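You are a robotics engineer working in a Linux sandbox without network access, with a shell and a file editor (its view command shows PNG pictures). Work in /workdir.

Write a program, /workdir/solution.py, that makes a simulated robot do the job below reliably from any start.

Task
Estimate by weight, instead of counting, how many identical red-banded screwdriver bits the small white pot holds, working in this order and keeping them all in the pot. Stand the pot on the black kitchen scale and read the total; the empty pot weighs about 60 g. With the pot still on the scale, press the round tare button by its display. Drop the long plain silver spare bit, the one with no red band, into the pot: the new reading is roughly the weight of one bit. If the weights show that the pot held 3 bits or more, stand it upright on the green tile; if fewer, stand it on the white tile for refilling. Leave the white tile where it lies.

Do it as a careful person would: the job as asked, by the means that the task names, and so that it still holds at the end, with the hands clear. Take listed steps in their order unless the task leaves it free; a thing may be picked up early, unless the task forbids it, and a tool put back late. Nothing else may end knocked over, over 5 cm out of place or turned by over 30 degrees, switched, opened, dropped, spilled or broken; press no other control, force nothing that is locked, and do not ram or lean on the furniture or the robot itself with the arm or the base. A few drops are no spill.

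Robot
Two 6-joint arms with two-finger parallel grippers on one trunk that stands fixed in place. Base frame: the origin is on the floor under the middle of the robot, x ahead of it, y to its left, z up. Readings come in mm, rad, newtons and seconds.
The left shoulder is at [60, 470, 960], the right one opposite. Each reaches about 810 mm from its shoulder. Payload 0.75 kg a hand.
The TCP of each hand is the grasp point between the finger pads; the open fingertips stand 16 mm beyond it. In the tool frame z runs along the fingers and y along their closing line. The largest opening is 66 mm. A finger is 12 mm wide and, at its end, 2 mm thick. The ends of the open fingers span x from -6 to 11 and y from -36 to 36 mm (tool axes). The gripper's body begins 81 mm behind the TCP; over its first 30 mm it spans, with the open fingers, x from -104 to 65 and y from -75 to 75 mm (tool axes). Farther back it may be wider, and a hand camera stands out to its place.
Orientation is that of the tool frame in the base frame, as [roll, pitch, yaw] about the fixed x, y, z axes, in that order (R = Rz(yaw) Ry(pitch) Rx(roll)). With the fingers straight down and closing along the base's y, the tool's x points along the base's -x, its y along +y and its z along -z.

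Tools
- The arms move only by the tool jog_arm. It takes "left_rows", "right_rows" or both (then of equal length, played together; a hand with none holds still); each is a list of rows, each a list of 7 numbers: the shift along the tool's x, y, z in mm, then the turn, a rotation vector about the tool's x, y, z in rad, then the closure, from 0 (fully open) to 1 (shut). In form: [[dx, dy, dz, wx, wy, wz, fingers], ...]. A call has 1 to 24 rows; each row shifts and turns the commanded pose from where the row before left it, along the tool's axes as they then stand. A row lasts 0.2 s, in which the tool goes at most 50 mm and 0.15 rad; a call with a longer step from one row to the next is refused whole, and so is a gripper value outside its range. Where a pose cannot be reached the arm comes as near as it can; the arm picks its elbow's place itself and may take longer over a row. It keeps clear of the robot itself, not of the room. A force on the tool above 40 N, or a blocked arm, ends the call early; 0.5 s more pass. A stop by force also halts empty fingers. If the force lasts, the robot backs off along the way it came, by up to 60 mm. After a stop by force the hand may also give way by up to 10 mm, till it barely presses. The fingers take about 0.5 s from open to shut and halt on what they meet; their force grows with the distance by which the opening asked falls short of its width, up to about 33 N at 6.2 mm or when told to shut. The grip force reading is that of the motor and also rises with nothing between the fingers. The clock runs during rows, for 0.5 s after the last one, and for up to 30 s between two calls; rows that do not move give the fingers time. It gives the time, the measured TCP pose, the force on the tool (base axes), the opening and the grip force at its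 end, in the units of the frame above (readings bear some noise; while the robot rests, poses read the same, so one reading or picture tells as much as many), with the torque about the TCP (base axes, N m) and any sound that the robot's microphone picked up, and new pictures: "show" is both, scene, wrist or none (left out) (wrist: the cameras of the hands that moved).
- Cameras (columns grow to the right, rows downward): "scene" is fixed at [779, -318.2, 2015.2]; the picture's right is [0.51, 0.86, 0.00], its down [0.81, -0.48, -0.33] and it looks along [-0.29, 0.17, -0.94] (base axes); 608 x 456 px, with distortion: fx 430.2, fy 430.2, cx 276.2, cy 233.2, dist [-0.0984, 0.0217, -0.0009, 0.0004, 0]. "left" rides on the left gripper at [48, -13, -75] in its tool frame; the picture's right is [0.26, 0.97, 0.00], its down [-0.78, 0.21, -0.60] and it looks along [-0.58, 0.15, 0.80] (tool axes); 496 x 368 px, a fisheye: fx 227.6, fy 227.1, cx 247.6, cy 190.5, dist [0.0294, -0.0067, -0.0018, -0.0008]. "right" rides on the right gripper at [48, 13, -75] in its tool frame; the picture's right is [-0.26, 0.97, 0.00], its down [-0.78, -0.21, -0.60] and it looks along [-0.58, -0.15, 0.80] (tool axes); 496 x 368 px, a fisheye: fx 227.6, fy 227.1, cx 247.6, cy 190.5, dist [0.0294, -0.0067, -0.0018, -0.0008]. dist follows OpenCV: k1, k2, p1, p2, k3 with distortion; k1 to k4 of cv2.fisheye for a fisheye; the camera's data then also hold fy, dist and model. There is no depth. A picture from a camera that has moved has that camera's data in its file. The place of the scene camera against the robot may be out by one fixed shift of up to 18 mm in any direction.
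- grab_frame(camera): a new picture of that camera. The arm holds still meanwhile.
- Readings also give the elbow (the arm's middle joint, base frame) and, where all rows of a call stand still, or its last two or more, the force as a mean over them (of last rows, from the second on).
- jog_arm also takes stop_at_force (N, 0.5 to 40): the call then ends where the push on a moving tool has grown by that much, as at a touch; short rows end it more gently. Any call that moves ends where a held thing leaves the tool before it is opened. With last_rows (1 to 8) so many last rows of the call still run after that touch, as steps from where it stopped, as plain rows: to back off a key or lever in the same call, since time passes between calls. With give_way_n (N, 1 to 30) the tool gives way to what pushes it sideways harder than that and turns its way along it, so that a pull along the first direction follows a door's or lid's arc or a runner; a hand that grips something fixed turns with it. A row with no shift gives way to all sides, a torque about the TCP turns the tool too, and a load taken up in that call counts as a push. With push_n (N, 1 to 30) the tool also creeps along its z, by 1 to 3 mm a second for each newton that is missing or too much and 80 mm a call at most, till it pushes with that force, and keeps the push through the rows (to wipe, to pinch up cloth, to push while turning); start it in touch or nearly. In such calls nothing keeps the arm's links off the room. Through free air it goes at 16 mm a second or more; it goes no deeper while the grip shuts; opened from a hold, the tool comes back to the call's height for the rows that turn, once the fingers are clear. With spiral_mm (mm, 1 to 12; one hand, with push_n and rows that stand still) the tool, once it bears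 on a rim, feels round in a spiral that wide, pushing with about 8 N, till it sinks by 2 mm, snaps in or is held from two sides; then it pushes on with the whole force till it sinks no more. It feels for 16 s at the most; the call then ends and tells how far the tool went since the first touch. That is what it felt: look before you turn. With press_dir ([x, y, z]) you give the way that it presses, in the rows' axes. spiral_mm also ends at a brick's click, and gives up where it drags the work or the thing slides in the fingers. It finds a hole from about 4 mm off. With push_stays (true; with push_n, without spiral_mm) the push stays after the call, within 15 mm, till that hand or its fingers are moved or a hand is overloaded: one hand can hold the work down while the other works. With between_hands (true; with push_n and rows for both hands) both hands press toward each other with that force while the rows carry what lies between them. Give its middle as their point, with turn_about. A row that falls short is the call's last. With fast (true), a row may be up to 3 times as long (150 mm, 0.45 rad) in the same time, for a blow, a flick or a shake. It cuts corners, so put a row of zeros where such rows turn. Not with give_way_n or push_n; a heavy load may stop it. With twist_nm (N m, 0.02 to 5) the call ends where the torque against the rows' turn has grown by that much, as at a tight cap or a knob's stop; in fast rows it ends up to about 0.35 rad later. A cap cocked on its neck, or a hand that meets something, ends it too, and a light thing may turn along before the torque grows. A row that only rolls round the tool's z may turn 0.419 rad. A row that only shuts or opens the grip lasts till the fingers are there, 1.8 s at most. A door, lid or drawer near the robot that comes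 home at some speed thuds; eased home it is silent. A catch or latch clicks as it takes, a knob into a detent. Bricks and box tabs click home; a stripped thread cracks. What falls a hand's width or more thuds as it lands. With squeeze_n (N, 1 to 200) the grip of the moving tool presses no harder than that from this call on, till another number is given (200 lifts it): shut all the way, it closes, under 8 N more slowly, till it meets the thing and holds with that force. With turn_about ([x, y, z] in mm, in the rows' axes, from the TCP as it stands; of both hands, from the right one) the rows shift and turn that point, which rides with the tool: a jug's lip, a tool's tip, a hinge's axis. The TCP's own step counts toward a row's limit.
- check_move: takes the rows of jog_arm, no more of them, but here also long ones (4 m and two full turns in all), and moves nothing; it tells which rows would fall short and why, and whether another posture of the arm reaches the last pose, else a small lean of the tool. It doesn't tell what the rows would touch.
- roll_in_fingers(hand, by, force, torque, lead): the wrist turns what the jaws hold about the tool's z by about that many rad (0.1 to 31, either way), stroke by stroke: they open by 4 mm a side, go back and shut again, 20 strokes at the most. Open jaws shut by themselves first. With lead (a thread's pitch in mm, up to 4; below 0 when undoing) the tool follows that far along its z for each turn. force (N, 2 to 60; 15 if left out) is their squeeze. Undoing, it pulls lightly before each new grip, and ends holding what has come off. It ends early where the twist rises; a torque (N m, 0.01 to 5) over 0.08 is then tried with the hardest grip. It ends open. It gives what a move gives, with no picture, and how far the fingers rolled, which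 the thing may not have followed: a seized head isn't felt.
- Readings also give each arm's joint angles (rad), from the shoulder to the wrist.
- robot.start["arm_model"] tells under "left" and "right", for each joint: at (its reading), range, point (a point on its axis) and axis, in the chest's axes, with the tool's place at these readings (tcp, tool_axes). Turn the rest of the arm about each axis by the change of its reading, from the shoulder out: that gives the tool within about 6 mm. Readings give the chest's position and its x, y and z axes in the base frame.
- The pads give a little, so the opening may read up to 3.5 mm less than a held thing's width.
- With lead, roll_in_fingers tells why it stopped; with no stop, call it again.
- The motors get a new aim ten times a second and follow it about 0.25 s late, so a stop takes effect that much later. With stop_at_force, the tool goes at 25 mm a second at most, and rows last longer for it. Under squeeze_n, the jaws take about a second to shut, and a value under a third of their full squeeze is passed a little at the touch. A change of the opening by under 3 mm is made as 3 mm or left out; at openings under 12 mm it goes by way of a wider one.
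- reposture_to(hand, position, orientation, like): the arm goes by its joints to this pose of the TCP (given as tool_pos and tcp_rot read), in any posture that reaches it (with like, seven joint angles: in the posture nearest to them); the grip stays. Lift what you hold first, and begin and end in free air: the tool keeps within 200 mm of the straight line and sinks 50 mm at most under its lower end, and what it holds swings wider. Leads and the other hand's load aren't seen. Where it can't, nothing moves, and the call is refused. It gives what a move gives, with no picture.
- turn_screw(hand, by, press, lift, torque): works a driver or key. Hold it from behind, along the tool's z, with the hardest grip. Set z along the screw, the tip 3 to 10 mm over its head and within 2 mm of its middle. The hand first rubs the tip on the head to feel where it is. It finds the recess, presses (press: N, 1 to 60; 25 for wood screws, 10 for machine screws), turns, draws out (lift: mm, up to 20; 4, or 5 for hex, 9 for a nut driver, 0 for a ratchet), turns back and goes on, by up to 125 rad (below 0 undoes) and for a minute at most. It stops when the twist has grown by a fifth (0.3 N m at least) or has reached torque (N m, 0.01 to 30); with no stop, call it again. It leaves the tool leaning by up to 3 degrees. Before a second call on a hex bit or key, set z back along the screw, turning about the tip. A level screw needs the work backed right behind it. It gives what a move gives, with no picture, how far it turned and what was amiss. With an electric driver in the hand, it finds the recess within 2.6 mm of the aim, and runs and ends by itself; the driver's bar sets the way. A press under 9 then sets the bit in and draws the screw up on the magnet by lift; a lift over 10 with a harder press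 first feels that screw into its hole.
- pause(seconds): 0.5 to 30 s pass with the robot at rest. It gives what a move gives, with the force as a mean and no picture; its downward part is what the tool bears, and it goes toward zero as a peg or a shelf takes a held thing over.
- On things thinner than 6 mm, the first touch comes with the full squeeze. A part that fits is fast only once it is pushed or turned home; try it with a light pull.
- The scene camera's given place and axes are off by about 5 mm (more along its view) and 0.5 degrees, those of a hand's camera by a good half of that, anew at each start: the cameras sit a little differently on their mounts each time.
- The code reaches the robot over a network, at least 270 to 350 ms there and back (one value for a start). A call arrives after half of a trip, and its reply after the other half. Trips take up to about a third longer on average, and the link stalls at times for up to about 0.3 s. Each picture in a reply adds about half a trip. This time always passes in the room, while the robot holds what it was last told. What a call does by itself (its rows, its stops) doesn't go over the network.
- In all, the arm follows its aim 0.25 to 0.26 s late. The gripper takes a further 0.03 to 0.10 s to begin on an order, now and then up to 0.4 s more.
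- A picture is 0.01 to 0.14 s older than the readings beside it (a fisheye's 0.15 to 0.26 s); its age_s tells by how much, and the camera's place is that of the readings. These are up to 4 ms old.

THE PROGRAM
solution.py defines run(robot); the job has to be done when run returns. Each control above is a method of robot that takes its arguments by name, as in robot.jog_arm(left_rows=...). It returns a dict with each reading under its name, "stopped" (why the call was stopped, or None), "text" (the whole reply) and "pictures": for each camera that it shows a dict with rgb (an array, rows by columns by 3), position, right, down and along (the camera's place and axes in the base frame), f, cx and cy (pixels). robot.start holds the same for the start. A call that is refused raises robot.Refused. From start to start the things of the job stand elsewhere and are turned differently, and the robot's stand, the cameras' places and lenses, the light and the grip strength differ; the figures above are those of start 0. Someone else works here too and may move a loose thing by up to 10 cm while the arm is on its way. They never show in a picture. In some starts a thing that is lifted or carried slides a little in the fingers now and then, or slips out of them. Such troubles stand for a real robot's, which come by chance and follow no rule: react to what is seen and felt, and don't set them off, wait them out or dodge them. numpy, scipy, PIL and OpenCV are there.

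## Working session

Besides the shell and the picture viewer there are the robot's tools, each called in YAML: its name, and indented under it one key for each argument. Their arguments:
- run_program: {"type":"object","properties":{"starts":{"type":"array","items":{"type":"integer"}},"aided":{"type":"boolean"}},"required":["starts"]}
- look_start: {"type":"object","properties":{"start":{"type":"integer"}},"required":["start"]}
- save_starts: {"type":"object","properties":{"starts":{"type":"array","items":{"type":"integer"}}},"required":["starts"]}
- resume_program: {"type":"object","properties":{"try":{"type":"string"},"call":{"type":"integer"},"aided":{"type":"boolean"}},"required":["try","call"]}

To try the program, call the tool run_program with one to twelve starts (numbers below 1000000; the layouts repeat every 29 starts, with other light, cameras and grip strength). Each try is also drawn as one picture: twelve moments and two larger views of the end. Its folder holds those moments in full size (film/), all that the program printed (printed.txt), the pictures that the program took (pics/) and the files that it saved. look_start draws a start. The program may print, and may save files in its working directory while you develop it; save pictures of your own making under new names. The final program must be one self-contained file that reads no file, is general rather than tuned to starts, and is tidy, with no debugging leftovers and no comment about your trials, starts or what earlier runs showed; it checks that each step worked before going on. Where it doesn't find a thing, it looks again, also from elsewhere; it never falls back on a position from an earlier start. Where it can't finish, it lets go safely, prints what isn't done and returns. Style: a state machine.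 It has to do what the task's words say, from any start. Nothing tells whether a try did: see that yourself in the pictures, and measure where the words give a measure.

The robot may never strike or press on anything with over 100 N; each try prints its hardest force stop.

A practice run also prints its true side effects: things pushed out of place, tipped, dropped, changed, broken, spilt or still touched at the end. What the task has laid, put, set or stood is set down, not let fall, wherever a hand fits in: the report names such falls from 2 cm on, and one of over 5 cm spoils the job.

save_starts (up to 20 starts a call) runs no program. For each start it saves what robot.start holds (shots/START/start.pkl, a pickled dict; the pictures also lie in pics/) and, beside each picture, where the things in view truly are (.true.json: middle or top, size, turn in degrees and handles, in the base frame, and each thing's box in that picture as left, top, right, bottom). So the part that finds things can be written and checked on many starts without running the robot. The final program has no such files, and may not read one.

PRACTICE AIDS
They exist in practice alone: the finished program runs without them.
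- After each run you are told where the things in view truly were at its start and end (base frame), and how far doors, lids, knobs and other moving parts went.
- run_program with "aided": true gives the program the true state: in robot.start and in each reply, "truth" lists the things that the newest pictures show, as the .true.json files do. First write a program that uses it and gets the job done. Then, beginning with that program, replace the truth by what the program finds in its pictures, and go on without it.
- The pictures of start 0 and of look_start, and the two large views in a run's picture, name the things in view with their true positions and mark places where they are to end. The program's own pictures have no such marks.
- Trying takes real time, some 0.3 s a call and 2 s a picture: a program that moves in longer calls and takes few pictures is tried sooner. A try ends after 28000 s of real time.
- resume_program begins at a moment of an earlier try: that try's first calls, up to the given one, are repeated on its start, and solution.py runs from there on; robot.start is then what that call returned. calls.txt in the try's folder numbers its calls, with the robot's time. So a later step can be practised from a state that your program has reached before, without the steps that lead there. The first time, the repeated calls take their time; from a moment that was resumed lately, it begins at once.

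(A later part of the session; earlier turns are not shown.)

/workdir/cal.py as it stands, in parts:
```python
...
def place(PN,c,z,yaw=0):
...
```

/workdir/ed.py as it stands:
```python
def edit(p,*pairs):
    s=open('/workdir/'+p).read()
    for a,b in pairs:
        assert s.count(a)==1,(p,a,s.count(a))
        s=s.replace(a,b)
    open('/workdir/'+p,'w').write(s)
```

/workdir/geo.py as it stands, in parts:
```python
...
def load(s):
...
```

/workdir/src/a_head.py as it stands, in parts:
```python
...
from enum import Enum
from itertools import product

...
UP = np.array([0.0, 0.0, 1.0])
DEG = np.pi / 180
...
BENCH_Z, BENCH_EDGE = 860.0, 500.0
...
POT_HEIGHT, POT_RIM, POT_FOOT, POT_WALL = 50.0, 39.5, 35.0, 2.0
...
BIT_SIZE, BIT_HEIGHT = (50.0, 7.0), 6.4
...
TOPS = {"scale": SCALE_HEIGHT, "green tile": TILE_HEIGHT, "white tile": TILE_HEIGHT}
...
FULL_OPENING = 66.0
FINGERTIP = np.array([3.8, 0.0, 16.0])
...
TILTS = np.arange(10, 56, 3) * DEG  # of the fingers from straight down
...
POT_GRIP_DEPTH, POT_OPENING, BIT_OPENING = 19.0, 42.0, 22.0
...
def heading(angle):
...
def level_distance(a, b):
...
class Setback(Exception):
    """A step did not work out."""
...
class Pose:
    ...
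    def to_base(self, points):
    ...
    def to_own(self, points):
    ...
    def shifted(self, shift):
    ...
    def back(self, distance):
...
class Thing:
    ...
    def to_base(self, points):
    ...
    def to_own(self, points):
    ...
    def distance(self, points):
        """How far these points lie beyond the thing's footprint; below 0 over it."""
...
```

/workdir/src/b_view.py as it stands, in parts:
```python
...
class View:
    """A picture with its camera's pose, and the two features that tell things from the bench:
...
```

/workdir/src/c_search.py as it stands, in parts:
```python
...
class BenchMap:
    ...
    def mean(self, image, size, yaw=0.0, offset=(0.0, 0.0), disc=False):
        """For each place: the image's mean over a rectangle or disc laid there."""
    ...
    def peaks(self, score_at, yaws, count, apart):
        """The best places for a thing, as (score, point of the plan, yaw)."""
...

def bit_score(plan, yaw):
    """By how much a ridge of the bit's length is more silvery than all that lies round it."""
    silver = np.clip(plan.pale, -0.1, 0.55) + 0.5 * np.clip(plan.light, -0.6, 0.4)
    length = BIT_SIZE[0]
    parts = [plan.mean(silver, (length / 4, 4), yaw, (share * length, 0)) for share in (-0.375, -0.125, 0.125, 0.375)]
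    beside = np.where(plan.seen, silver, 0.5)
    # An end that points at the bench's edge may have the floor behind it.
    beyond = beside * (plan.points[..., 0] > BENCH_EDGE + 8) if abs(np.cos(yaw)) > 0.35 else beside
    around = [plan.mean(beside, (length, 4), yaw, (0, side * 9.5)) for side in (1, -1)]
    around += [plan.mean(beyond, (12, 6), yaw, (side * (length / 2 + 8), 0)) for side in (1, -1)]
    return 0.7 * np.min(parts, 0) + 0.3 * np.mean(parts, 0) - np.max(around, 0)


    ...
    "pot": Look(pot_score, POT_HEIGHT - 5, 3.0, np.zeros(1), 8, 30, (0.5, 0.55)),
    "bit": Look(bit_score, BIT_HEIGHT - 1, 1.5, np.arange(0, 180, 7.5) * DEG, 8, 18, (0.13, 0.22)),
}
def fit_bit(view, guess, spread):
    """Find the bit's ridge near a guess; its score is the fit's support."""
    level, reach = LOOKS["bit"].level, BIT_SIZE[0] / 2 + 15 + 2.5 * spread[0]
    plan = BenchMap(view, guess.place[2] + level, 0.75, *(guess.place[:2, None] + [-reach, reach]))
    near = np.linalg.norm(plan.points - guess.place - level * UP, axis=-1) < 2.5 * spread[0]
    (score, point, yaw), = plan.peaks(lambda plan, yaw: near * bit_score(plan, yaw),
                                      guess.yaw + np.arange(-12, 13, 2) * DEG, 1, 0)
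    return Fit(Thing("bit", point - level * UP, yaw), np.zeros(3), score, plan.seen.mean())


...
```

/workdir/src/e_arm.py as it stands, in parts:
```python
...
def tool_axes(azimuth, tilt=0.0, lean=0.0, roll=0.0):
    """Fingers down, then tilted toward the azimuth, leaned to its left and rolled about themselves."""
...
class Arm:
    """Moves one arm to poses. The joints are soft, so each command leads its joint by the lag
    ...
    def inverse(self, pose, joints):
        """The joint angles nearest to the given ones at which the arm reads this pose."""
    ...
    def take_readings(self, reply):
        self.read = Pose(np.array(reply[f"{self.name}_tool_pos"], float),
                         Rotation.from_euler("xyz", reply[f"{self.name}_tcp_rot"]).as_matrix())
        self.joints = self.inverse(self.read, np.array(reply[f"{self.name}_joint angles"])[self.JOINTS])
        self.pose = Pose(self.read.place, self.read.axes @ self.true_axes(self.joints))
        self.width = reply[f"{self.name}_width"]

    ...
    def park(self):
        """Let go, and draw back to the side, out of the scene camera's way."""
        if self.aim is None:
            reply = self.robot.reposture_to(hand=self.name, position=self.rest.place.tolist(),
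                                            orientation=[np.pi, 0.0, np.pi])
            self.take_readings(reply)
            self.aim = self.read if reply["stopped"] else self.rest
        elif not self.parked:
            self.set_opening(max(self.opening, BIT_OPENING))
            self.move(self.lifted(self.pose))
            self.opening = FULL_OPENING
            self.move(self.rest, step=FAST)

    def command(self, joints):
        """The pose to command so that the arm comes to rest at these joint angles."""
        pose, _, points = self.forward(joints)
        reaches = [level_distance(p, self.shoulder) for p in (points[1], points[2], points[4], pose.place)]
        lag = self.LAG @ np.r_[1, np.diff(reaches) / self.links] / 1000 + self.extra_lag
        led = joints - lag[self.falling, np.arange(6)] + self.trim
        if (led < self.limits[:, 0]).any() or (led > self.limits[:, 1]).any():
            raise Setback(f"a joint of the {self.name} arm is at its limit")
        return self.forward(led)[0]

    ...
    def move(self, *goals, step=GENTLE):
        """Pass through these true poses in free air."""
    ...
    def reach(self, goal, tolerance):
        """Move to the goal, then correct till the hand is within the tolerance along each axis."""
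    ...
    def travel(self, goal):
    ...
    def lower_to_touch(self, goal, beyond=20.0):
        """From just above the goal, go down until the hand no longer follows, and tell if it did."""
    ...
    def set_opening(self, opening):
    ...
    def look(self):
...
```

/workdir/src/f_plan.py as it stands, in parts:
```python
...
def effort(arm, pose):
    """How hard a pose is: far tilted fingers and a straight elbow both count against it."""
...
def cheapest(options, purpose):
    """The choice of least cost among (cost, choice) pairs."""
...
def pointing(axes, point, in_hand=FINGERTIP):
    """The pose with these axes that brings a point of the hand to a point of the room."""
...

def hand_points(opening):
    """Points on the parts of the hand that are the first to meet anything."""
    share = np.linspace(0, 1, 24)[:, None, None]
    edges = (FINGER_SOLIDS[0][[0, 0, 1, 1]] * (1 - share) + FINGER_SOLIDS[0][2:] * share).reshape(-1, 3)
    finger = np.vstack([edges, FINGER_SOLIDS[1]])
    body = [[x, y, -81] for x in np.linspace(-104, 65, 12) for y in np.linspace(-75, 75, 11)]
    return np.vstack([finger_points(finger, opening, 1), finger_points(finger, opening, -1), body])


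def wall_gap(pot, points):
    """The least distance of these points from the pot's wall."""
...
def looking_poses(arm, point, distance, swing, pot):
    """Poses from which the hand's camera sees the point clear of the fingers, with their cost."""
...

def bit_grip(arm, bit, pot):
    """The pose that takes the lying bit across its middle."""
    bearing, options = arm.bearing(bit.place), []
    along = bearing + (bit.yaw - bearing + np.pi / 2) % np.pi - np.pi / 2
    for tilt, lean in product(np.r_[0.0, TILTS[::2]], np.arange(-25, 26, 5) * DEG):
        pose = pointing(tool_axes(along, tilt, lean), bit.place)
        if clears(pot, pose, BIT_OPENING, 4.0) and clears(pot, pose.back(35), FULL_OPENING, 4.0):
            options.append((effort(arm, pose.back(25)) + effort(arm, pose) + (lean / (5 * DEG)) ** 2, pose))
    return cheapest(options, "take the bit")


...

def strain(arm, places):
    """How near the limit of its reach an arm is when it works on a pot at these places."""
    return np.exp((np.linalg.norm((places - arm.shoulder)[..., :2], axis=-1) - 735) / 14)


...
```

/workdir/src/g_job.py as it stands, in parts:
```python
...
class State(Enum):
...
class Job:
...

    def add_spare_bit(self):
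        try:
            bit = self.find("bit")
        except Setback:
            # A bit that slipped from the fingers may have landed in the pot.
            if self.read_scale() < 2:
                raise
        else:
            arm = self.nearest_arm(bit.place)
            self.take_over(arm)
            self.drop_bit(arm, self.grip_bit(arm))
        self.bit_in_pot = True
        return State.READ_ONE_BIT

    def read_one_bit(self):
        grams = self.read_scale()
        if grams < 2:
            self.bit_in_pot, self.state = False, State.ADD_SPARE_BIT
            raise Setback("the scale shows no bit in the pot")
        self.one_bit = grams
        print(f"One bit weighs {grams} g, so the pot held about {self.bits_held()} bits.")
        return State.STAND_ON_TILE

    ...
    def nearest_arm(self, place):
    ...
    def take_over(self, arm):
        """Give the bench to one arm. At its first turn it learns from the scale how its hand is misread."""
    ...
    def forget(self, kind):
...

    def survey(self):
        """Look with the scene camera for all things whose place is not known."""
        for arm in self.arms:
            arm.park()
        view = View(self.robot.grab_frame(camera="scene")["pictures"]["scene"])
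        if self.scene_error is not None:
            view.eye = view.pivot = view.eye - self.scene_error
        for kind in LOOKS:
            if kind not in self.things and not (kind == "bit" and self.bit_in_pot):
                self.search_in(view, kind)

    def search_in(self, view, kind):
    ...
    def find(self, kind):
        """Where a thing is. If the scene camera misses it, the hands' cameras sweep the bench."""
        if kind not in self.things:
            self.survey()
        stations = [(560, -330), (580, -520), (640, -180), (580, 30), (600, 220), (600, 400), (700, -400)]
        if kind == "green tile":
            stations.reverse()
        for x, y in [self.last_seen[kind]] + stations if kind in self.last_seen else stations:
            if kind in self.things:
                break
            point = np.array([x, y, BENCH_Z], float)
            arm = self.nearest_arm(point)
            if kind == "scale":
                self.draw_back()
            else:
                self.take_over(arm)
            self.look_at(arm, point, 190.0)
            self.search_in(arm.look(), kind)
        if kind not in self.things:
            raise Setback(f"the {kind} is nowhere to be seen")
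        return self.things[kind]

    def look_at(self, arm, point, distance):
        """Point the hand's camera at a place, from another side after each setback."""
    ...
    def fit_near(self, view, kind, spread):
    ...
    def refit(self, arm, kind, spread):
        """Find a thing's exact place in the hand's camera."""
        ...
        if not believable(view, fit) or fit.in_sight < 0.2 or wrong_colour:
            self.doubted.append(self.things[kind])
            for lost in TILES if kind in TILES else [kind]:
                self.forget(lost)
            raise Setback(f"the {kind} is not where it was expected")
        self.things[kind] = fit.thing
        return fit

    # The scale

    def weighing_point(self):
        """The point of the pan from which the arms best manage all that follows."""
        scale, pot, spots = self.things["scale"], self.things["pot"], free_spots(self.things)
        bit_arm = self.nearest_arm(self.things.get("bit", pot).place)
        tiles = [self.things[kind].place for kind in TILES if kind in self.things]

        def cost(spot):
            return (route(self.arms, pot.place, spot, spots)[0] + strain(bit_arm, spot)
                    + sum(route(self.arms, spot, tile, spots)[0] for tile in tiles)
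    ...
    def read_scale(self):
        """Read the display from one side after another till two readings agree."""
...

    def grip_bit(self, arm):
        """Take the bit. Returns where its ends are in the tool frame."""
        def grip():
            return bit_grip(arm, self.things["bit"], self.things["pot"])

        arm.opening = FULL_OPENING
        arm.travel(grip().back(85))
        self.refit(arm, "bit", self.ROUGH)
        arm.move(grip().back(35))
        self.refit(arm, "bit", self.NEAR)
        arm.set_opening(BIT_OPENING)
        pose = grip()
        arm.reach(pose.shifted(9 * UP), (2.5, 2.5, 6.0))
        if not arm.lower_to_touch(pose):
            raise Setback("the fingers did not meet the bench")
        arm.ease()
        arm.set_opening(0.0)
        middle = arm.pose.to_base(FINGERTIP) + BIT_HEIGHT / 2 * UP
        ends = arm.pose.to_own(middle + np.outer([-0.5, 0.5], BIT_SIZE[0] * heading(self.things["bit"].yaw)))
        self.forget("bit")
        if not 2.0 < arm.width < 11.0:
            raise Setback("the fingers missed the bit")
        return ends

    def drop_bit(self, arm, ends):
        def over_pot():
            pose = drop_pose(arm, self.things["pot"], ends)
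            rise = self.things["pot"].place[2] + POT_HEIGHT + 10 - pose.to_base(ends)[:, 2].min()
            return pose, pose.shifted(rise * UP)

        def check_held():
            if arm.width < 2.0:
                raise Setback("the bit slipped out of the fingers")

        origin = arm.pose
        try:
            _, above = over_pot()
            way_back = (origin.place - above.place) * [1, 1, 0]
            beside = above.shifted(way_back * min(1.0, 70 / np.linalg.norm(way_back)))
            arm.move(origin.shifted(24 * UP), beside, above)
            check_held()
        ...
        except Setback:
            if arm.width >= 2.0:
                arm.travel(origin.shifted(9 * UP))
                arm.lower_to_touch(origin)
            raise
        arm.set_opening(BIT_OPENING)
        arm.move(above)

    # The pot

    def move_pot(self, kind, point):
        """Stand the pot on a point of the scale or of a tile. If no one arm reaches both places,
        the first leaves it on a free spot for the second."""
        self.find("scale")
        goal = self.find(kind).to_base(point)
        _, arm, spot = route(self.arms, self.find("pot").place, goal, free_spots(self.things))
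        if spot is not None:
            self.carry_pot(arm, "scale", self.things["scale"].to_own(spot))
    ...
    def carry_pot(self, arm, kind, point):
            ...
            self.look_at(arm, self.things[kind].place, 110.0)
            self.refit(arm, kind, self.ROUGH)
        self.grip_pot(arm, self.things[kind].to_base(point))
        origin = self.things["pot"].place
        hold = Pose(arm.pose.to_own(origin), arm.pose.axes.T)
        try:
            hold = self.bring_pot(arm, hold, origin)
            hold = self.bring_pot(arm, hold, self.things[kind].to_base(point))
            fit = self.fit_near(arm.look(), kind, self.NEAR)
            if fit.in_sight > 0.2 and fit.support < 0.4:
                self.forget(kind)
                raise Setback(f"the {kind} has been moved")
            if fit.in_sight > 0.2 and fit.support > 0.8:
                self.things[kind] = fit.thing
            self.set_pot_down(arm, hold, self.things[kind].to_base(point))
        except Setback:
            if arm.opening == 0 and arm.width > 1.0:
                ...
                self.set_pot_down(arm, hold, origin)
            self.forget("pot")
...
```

```bash
cd /workdir && python - <<'EOF'
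from ed import edit
edit('src/e_arm.py',
('''        self.joints = self.inverse(self.read, np.array(reply[f"{self.name}_joint angles"])[self.JOINTS])
''','''        self.posture = list(reply[f"{self.name}_joint angles"])
        self.joints = self.inverse(self.read, np.array(self.posture)[self.JOINTS])
'''),
('''        if self.aim is None:
            reply = self.robot.reposture_to(hand=self.name, position=self.rest.place.tolist(),
                                            orientation=[np.pi, 0.0, np.pi])
            self.take_readings(reply)
            self.aim = self.read if reply["stopped"] else self.rest
        elif not self.parked:
            self.set_opening(max(self.opening, BIT_OPENING))
''','''        if self.aim is None:
            self.set_aim(self.rest)
        elif not self.parked:
            self.set_opening(max(self.opening, min(self.width + 14, FULL_OPENING)))
'''),
('''    def command(self, joints):''','''    def set_aim(self, pose):
        """Command a pose outright; rows then count from it."""
        self.aim = self.read
        orientation = Rotation.from_matrix(pose.axes).as_euler("xyz")
        reply = self.robot.reposture_to(hand=self.name, position=pose.place.tolist(),
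                                        orientation=orientation.tolist(), like=self.posture)
        self.take_readings(reply)
        self.aim = self.read if reply["stopped"] else pose

    def command(self, joints):'''),
('''                self.aim = self.read
                return reply["stopped"]''','''                self.set_aim(self.command(self.joints))
                return reply["stopped"]'''),
)
edit('src/c_search.py',
('''def bit_score(plan, yaw):
    """By how much a ridge of the bit's length is more silvery than all that lies round it."""
    silver = np.clip(plan.pale, -0.1, 0.55) + 0.5 * np.clip(plan.light, -0.6, 0.4)
''','''def bit_score(plan, yaw, shine=0.5):
    """By how much a ridge of the bit's length is more silvery than all that lies round it."""
    silver = np.clip(plan.pale, -0.1, 0.55) + shine * np.clip(plan.light, -0.6, 0.4)
'''),
('''    (score, point, yaw), = plan.peaks(lambda plan, yaw: near * bit_score(plan, yaw),
                                      guess.yaw + np.arange(-12, 13, 2) * DEG, 1, 0)
''','''
    def near_score(plan, yaw):
        # From close by the bit may mirror the dark hand, and is then pale without being light.
        return np.where(near, np.maximum(bit_score(plan, yaw), bit_score(plan, yaw, shine=0.0)), -1.0)

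    (score, point, yaw), = plan.peaks(near_score, guess.yaw + np.arange(-12, 13, 2) * DEG, 1, 0)
'''),
("(0.13, 0.22)","(0.13, 0.17)"),
)
s=open('src/f_plan.py').read()
a=s.index('def bit_grip'); b=s.index('def strain')
s=s[:a]+'''def least_gap(things, points, level):
    """The least distance of these points from the things that rise above this level."""
    gaps = [wall_gap(things["pot"], points)]
    for kind in TOPS.keys() & things.keys():
        if BENCH_Z + TOPS[kind] > level + 5:
            above = points[:, 2] - things[kind].place[2] - TOPS[kind]
            gaps.append(np.hypot(np.maximum(things[kind].distance(points), 0), np.maximum(above, 0)).min())
    return min(gaps)


@dataclass
class BitGrip:
    axes: np.ndarray
    shift: np.ndarray               # of the fingertips from the bit's middle
    opening: float
    lies: np.ndarray                # the bit's direction once the fingers have closed on it

    def pose(self, bit):
        return pointing(self.axes, bit.place + self.shift)


def bit_grips(arm, bit):
    """Ways to take the lying bit, with their cost: across it, at best in the middle, or by its ends."""
    bearing, lengthwise, tilts = arm.bearing(bit.place), heading(bit.yaw), np.arange(-10, 56, 5) * DEG

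    def outward(angle):
        return bearing + (angle - bearing + np.pi / 2) % np.pi - np.pi / 2

    for tilt, skew, lean in product(tilts, np.arange(-30, 31, 15) * DEG, np.arange(-14, 15, 7) * DEG):
        azimuth = outward(bit.yaw + skew)
        axes = tool_axes(azimuth, tilt, lean)
        cost = effort(arm, pointing(axes, bit.place).back(25)) + (skew / (8 * DEG)) ** 2 + (lean / (4 * DEG)) ** 2
        for along, opening in product((0.0, 9.0, -9.0, 17.0, -17.0), (BIT_OPENING, 15.0)):
            if skew == 0 or opening == BIT_OPENING:
                lies = heading(azimuth) * np.sign(heading(azimuth) @ lengthwise)
                yield cost + abs(along) / 2 + BIT_OPENING - opening, BitGrip(axes, along * lengthwise, opening, lies)
    for tilt, aside in product(np.arange(-30, 56, 5) * DEG, (0.0, 3.0, -3.0)):
        azimuth = outward(bit.yaw + np.pi / 2)
        grip = BitGrip(tool_axes(azimuth, tilt), aside * heading(azimuth), BIT_SIZE[0] + 13, lengthwise)
        yield effort(arm, grip.pose(bit).back(25)) + 25 + abs(aside), grip


def best_bit_grip(arm, things):
    """The easiest grip that keeps the hand off the other things."""
    bit = things["bit"]
    grips = sorted((option for option in bit_grips(arm, bit) if option[0] < np.inf), key=lambda option: option[0])
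    for margin in (4.0, 1.5):
        for _, grip in grips:
            pose = grip.pose(bit)
            ways = ((pose, grip.opening), (pose.shifted(10 * UP), grip.opening), (pose.back(35), FULL_OPENING))
            if all(least_gap(things, at.to_base(hand_points(opening)), bit.place[2]) > margin for at, opening in ways):
                return grip
    raise Setback("there is no way to take the bit")


def drop_pose(arm, pot, ends, opening):
    """The pose that holds the bit, whose ends are given in the tool frame, low in the pot."""
    options, points = [], np.vstack([hand_points(opening), ends])
    for tilt, height in product(TILTS, np.arange(24.0, 55.0, 2.0)):
        pose = pointing(tool_axes(arm.bearing(pot.place), tilt), pot.place, ends.mean(0))
        pose = pose.shifted(UP * (pot.place[2] + height - pose.to_base(ends)[:, 2].min()))
        gap = wall_gap(pot, pose.to_base(points))
        if gap > 5:
            cost = effort(arm, pose.shifted(UP * (POT_HEIGHT + 10 - height))) + height - 2 * min(gap, 12)
            options.append((cost, pose))
    return cheapest(options, "reach into the pot")


'''+s[b:]
s=s.replace('''def hand_points(opening):''','''@lru_cache(maxsize=None)
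def hand_points(opening):''')
open('src/f_plan.py','w').write(s)
edit('src/a_head.py',("from itertools import product","from functools import lru_cache\nfrom itertools import product"))

s=open('src/g_job.py').read()
a=s.index('    def add_spare_bit'); b=s.index('    def read_one_bit')
s=s[:a]+'''    def add_spare_bit(self):
        if not self.bit_fell_into_pot():
            places = np.array([self.find("bit").place, self.things["pot"].place])
            arm = min(self.arms, key=lambda arm: strain(arm, places).max())
            self.take_over(arm)
            self.drop_bit(arm, self.grip_bit(arm))
        self.bit_in_pot = True
        return State.READ_ONE_BIT

'''+s[b:]
a=s.index('    def grip_bit'); b=s.index('    # The pot\n')
s=s[:a]+'''    def grip_bit(self, arm):
        """Take the bit. Returns where its ends are in the tool frame."""
        self.look_at(arm, self.things["bit"].place, 90.0)
        self.refit(arm, "bit", self.ROUGH)
        self.refresh(arm, [kind for kind, thing in self.things.items()
                           if kind != "bit" and thing.distance(self.things["bit"].place) < 60])
        grip = best_bit_grip(arm, self.things)
        arm.travel(grip.pose(self.things["bit"]).back(75))
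        self.refit(arm, "bit", self.ROUGH)
        arm.move(grip.pose(self.things["bit"]).back(35))
        pose = grip.pose(self.refit(arm, "bit", self.NEAR).thing)
        arm.set_opening(grip.opening)
        arm.reach(pose.shifted(10 * UP), (2.0, 2.0, 6.0))
        self.forget("bit")
        if not arm.lower_to_touch(pose):
            raise Setback("the fingers met nothing under the bit")
        arm.set_opening(0.0)
        if not (2.0 < arm.width < 11.0 or abs(arm.width - BIT_SIZE[0]) < 6.0):
            raise Setback("the fingers missed the bit")
        middle = arm.pose.to_base(FINGERTIP) + BIT_HEIGHT / 2 * UP - grip.shift @ heading(yaw) * grip.lies
        return arm.pose.to_own(middle + np.outer([-0.5, 0.5], BIT_SIZE[0] * grip.lies))

    def drop_bit(self, arm, ends):
        origin, opening = arm.pose, round(arm.width) + 9.0

        def over_pot():
            pose = drop_pose(arm, self.things["pot"], ends, opening)
            rise = self.things["pot"].place[2] + POT_HEIGHT + 10 - pose.to_base(ends)[:, 2].min()
            return pose, pose.shifted(rise * UP)

        try:
            _, above = over_pot()
            way_back = (origin.place - above.place) * [1, 1, 0]
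            beside = above.shifted(way_back * min(1.0, 80 / np.linalg.norm(way_back)))
            arm.move(origin.shifted(28 * UP), beside, above)
            self.refit(arm, "pot", self.ROUGH)
            inside, above = over_pot()
            arm.reach(above, (3.0, 3.0, 6.0))
            arm.move(inside)
            if arm.width < 2.0:
                raise Setback("the bit slipped out of the fingers")
        except Setback:
            if arm.width >= 2.0:
                arm.travel(origin.shifted(9 * UP))
                arm.lower_to_touch(origin)
            self.last_seen["bit"] = arm.pose.place[:2]
            raise
        arm.set_opening(opening)
        arm.move(above)

    def bit_fell_into_pot(self):
        """A bit that was lost is in the pot if the scale bears it and it does not lie on the pan."""
        if "bit" in self.things or "bit" not in self.last_seen or self.read_scale() < 2:
            return False
        scale, pot = self.things["scale"], self.things["pot"]
        arm = self.nearest_arm(self.last_seen["bit"])
        for swing in (None, 25 * DEG, -25 * DEG):
            if swing is None:
                view = self.scene_view()
            else:
                self.take_over(arm)
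                arm.travel(cheapest(looking_poses(arm, pot.place, 130.0, swing, pot), "see the pan"))
                view = arm.look()
            self.search_in(view, "bit")
            if "bit" in self.things and scale.distance(self.things["bit"].place) < 0:
                return False
            self.things.pop("bit", None)
        return True

'''+s[b:]
s=s.replace('''        grip = best_bit_grip(arm, self.things)
''','''        grip, yaw = best_bit_grip(arm, self.things), self.things["bit"].yaw
''')
open('src/g_job.py','w').write(s)
edit('src/g_job.py',
('''    def survey(self):
        """Look with the scene camera for all things whose place is not known."""
        for arm in self.arms:
            arm.park()
        view = View(self.robot.grab_frame(camera="scene")["pictures"]["scene"])
        if self.scene_error is not None:
            view.eye = view.pivot = view.eye - self.scene_error
''','''    def scene_view(self):
        for arm in self.arms:
            arm.park()
        view = View(self.robot.grab_frame(camera="scene")["pictures"]["scene"])
        if self.scene_error is not None:
            view.eye = view.pivot = view.eye - self.scene_error
        return view

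    def survey(self):
        """Look with the scene camera for all things whose place is not known."""
        view = self.scene_view()
'''),
('''        if kind not in self.things:
            raise Setback(f"the {kind} is nowhere to be seen")''','''        if kind not in self.things:
            self.doubted.clear()
            raise Setback(f"the {kind} is nowhere to be seen")'''),
('''    # The scale

''','''    def refresh(self, arm, kinds):
        """Bring the places of those of these things up to date that the hand's camera sees well."""
        for kind in kinds:
            fit = self.fit_near(arm.look(), kind, self.NEAR)
            if fit.in_sight > 0.2 and fit.support > 0.7:
                self.things[kind] = fit.thing

    # The scale

'''),
('''        fit = self.fit_near(arm.look(), kind, self.NEAR)
        if fit.in_sight > 0.2 and fit.support > 0.7:
            self.things[kind] = fit.thing

    def grip_pot''','''        self.refresh(arm, [kind])

    def grip_pot'''),
)
EOF
./devbuild.sh; cat > t_grip.py <<'EOF'
from lib import *
from geo import load
import time
class R:
    def __init__(s,S): s.start=S
S,T=load(2); arms=[Arm(R(S),n) for n in('right','left')]
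rng=np.random.default_rng(0)
for sy,px,py in((-132,623,-149),(-36,592,-32),(133,591,93)):
    th={'scale':Thing('scale',np.array([620.,sy,860])),'pot':Thing('pot',np.array([px,py,878.]))}
    C=Counter(); t0=time.time(); n=0
    while n<40:
        p=np.array([rng.uniform(510,700),rng.uniform(sy-170,py+20),860.]); b=Thing('bit',p,rng.uniform(0,np.pi))
        pts=b.to_base([[x,0,0] for x in(-25,-12,0,12,25)])
        on=th['scale'].distance(p)<-3
        if on: b.place[2]=878
        if (not on and th['scale'].distance(pts).min()<2) or th['pot'].distance(pts).min()<-1: continue
        near=min(th['pot'].distance(pts).min(),99 if on else th['scale'].distance(pts).min())
        if near>25: continue
        n+=1; th['bit']=b
        pl=np.array([b.place,th['pot'].place]); arm=min(arms,key=lambda a:strain(a,pl).max())
        try: g=best_bit_grip(arm,th); C[('pan' if on else 'bench','ends' if g.opening>40 else 'across')]+=1
        except Setback: C[('pan' if on else 'bench','none')]+=1; print('  none',p,'yaw %.0f near %.0f'%(b.yaw/DEG,near),on,arm.name,'d %.0f bearing %.0f'%(level_distance(arm.shoulder,p),arm.bearing(p)/DEG))
    print(sy,dict(C),(time.time()-t0)/40)
EOF
python t_grip.py
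```

```text
  none [ 687.7 -160.9  878. ] yaw 0 near 2 True right d 700 bearing 26
  none [ 696.4 -183.4  878. ] yaw 117 near 24 True right d 698 bearing 24
  none [ 686.2 -134.5  878. ] yaw 3 near 1 True right d 710 bearing 28
  none [ 692.1 -141.9  878. ] yaw 135 near 18 True right d 712 bearing 27
-132 {('bench', 'across'): 18, ('pan', 'none'): 4, ('pan', 'across'): 17, ('pan', 'ends'): 1} 0.07184270024299622
  none [669. -59. 878.] yaw 124 near 24 True right d 735 bearing 34
  none [646.1 -15.8 878. ] yaw 103 near 17 True right d 741 bearing 38
  none [637.7 -58.5 878. ] yaw 20 near 2 True right d 709 bearing 35
  none [645.2 -42.2 878. ] yaw 122 near 2 True right d 725 bearing 36
  none [676.6 -32.4 878. ] yaw 9 near 21 True right d 756 bearing 35
  none [622.9 -65.9 878. ] yaw 27 near 5 True right d 693 bearing 36
  none [671.8 -33.5 878. ] yaw 14 near 16 True right d 751 bearing 36
-36 {('bench', 'across'): 18, ('pan', 'across'): 11, ('pan', 'none'): 7, ('pan', 'ends'): 3, ('bench', 'ends'): 1} 0.06527897715568542
  none [657.2  -7.5 860. ] yaw 53 near 10 False left d 765 bearing -39
  none [622.5  -5.9 860. ] yaw 110 near 5 False left d 737 bearing -40
  none [580.7  -5.3 860. ] yaw 74 near 4 False left d 705 bearing -42
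  none [628.   -7.9 860. ] yaw 124 near 10 False left d 742 bearing -40
  none [629.4   0.7 860. ] yaw 38 near 7 False left d 738 bearing -40
  none [644.2  30.7 878. ] yaw 144 near 18 True left d 731 bearing -37
  none [639.6  89.4 878. ] yaw 104 near 7 True left d 693 bearing -33
  none [608.   40.5 878. ] yaw 160 near 5 True left d 696 bearing -38
  none [614.7 -10.9 860. ] yaw 70 near 11 False left d 734 bearing -41
  none [651.   42.7 878. ] yaw 148 near 14 True left d 729 bearing -36
  none [617.3 -18.6 860. ] yaw 116 near 19 False left d 741 bearing -41
  none [667.2  91.3 878. ] yaw 19 near 14 True left d 716 bearing -32
  none [604.3  28.4 878. ] yaw 108 near 2 True left d 701 bearing -39
  none [647.9  47.5 878. ] yaw 13 near 21 True left d 724 bearing -36
  none [640.   51.6 878. ] yaw 119 near 2 True left d 715 bearing -36
  none [596.4 -20.5 860. ] yaw 53 near 23 False left d 727 bearing -42
  none [675.4  15.5 860. ] yaw 168 near 2 False left d 765 bearing -36
  none [671.9  85.4 878. ] yaw 24 near 21 True left d 723 bearing -32
  none [624.  -14.8 860. ] yaw 66 near 15 False left d 744 bearing -41
  none [662.2  -0.4 860. ] yaw 11 near 19 False left d 764 bearing -38
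  none [651.4  -6.9 860. ] yaw 15 near 23 False left d 760 bearing -39
  none [640.3  78.7 878. ] yaw 72 near 12 True left d 700 bearing -34
  none [622.9  43.9 878. ] yaw 2 near 11 True left d 706 bearing -37
133 {('bench', 'none'): 12, ('pan', 'across'): 7, ('bench', 'across'): 10, ('pan', 'none'): 11} 0.08775282502174378
```

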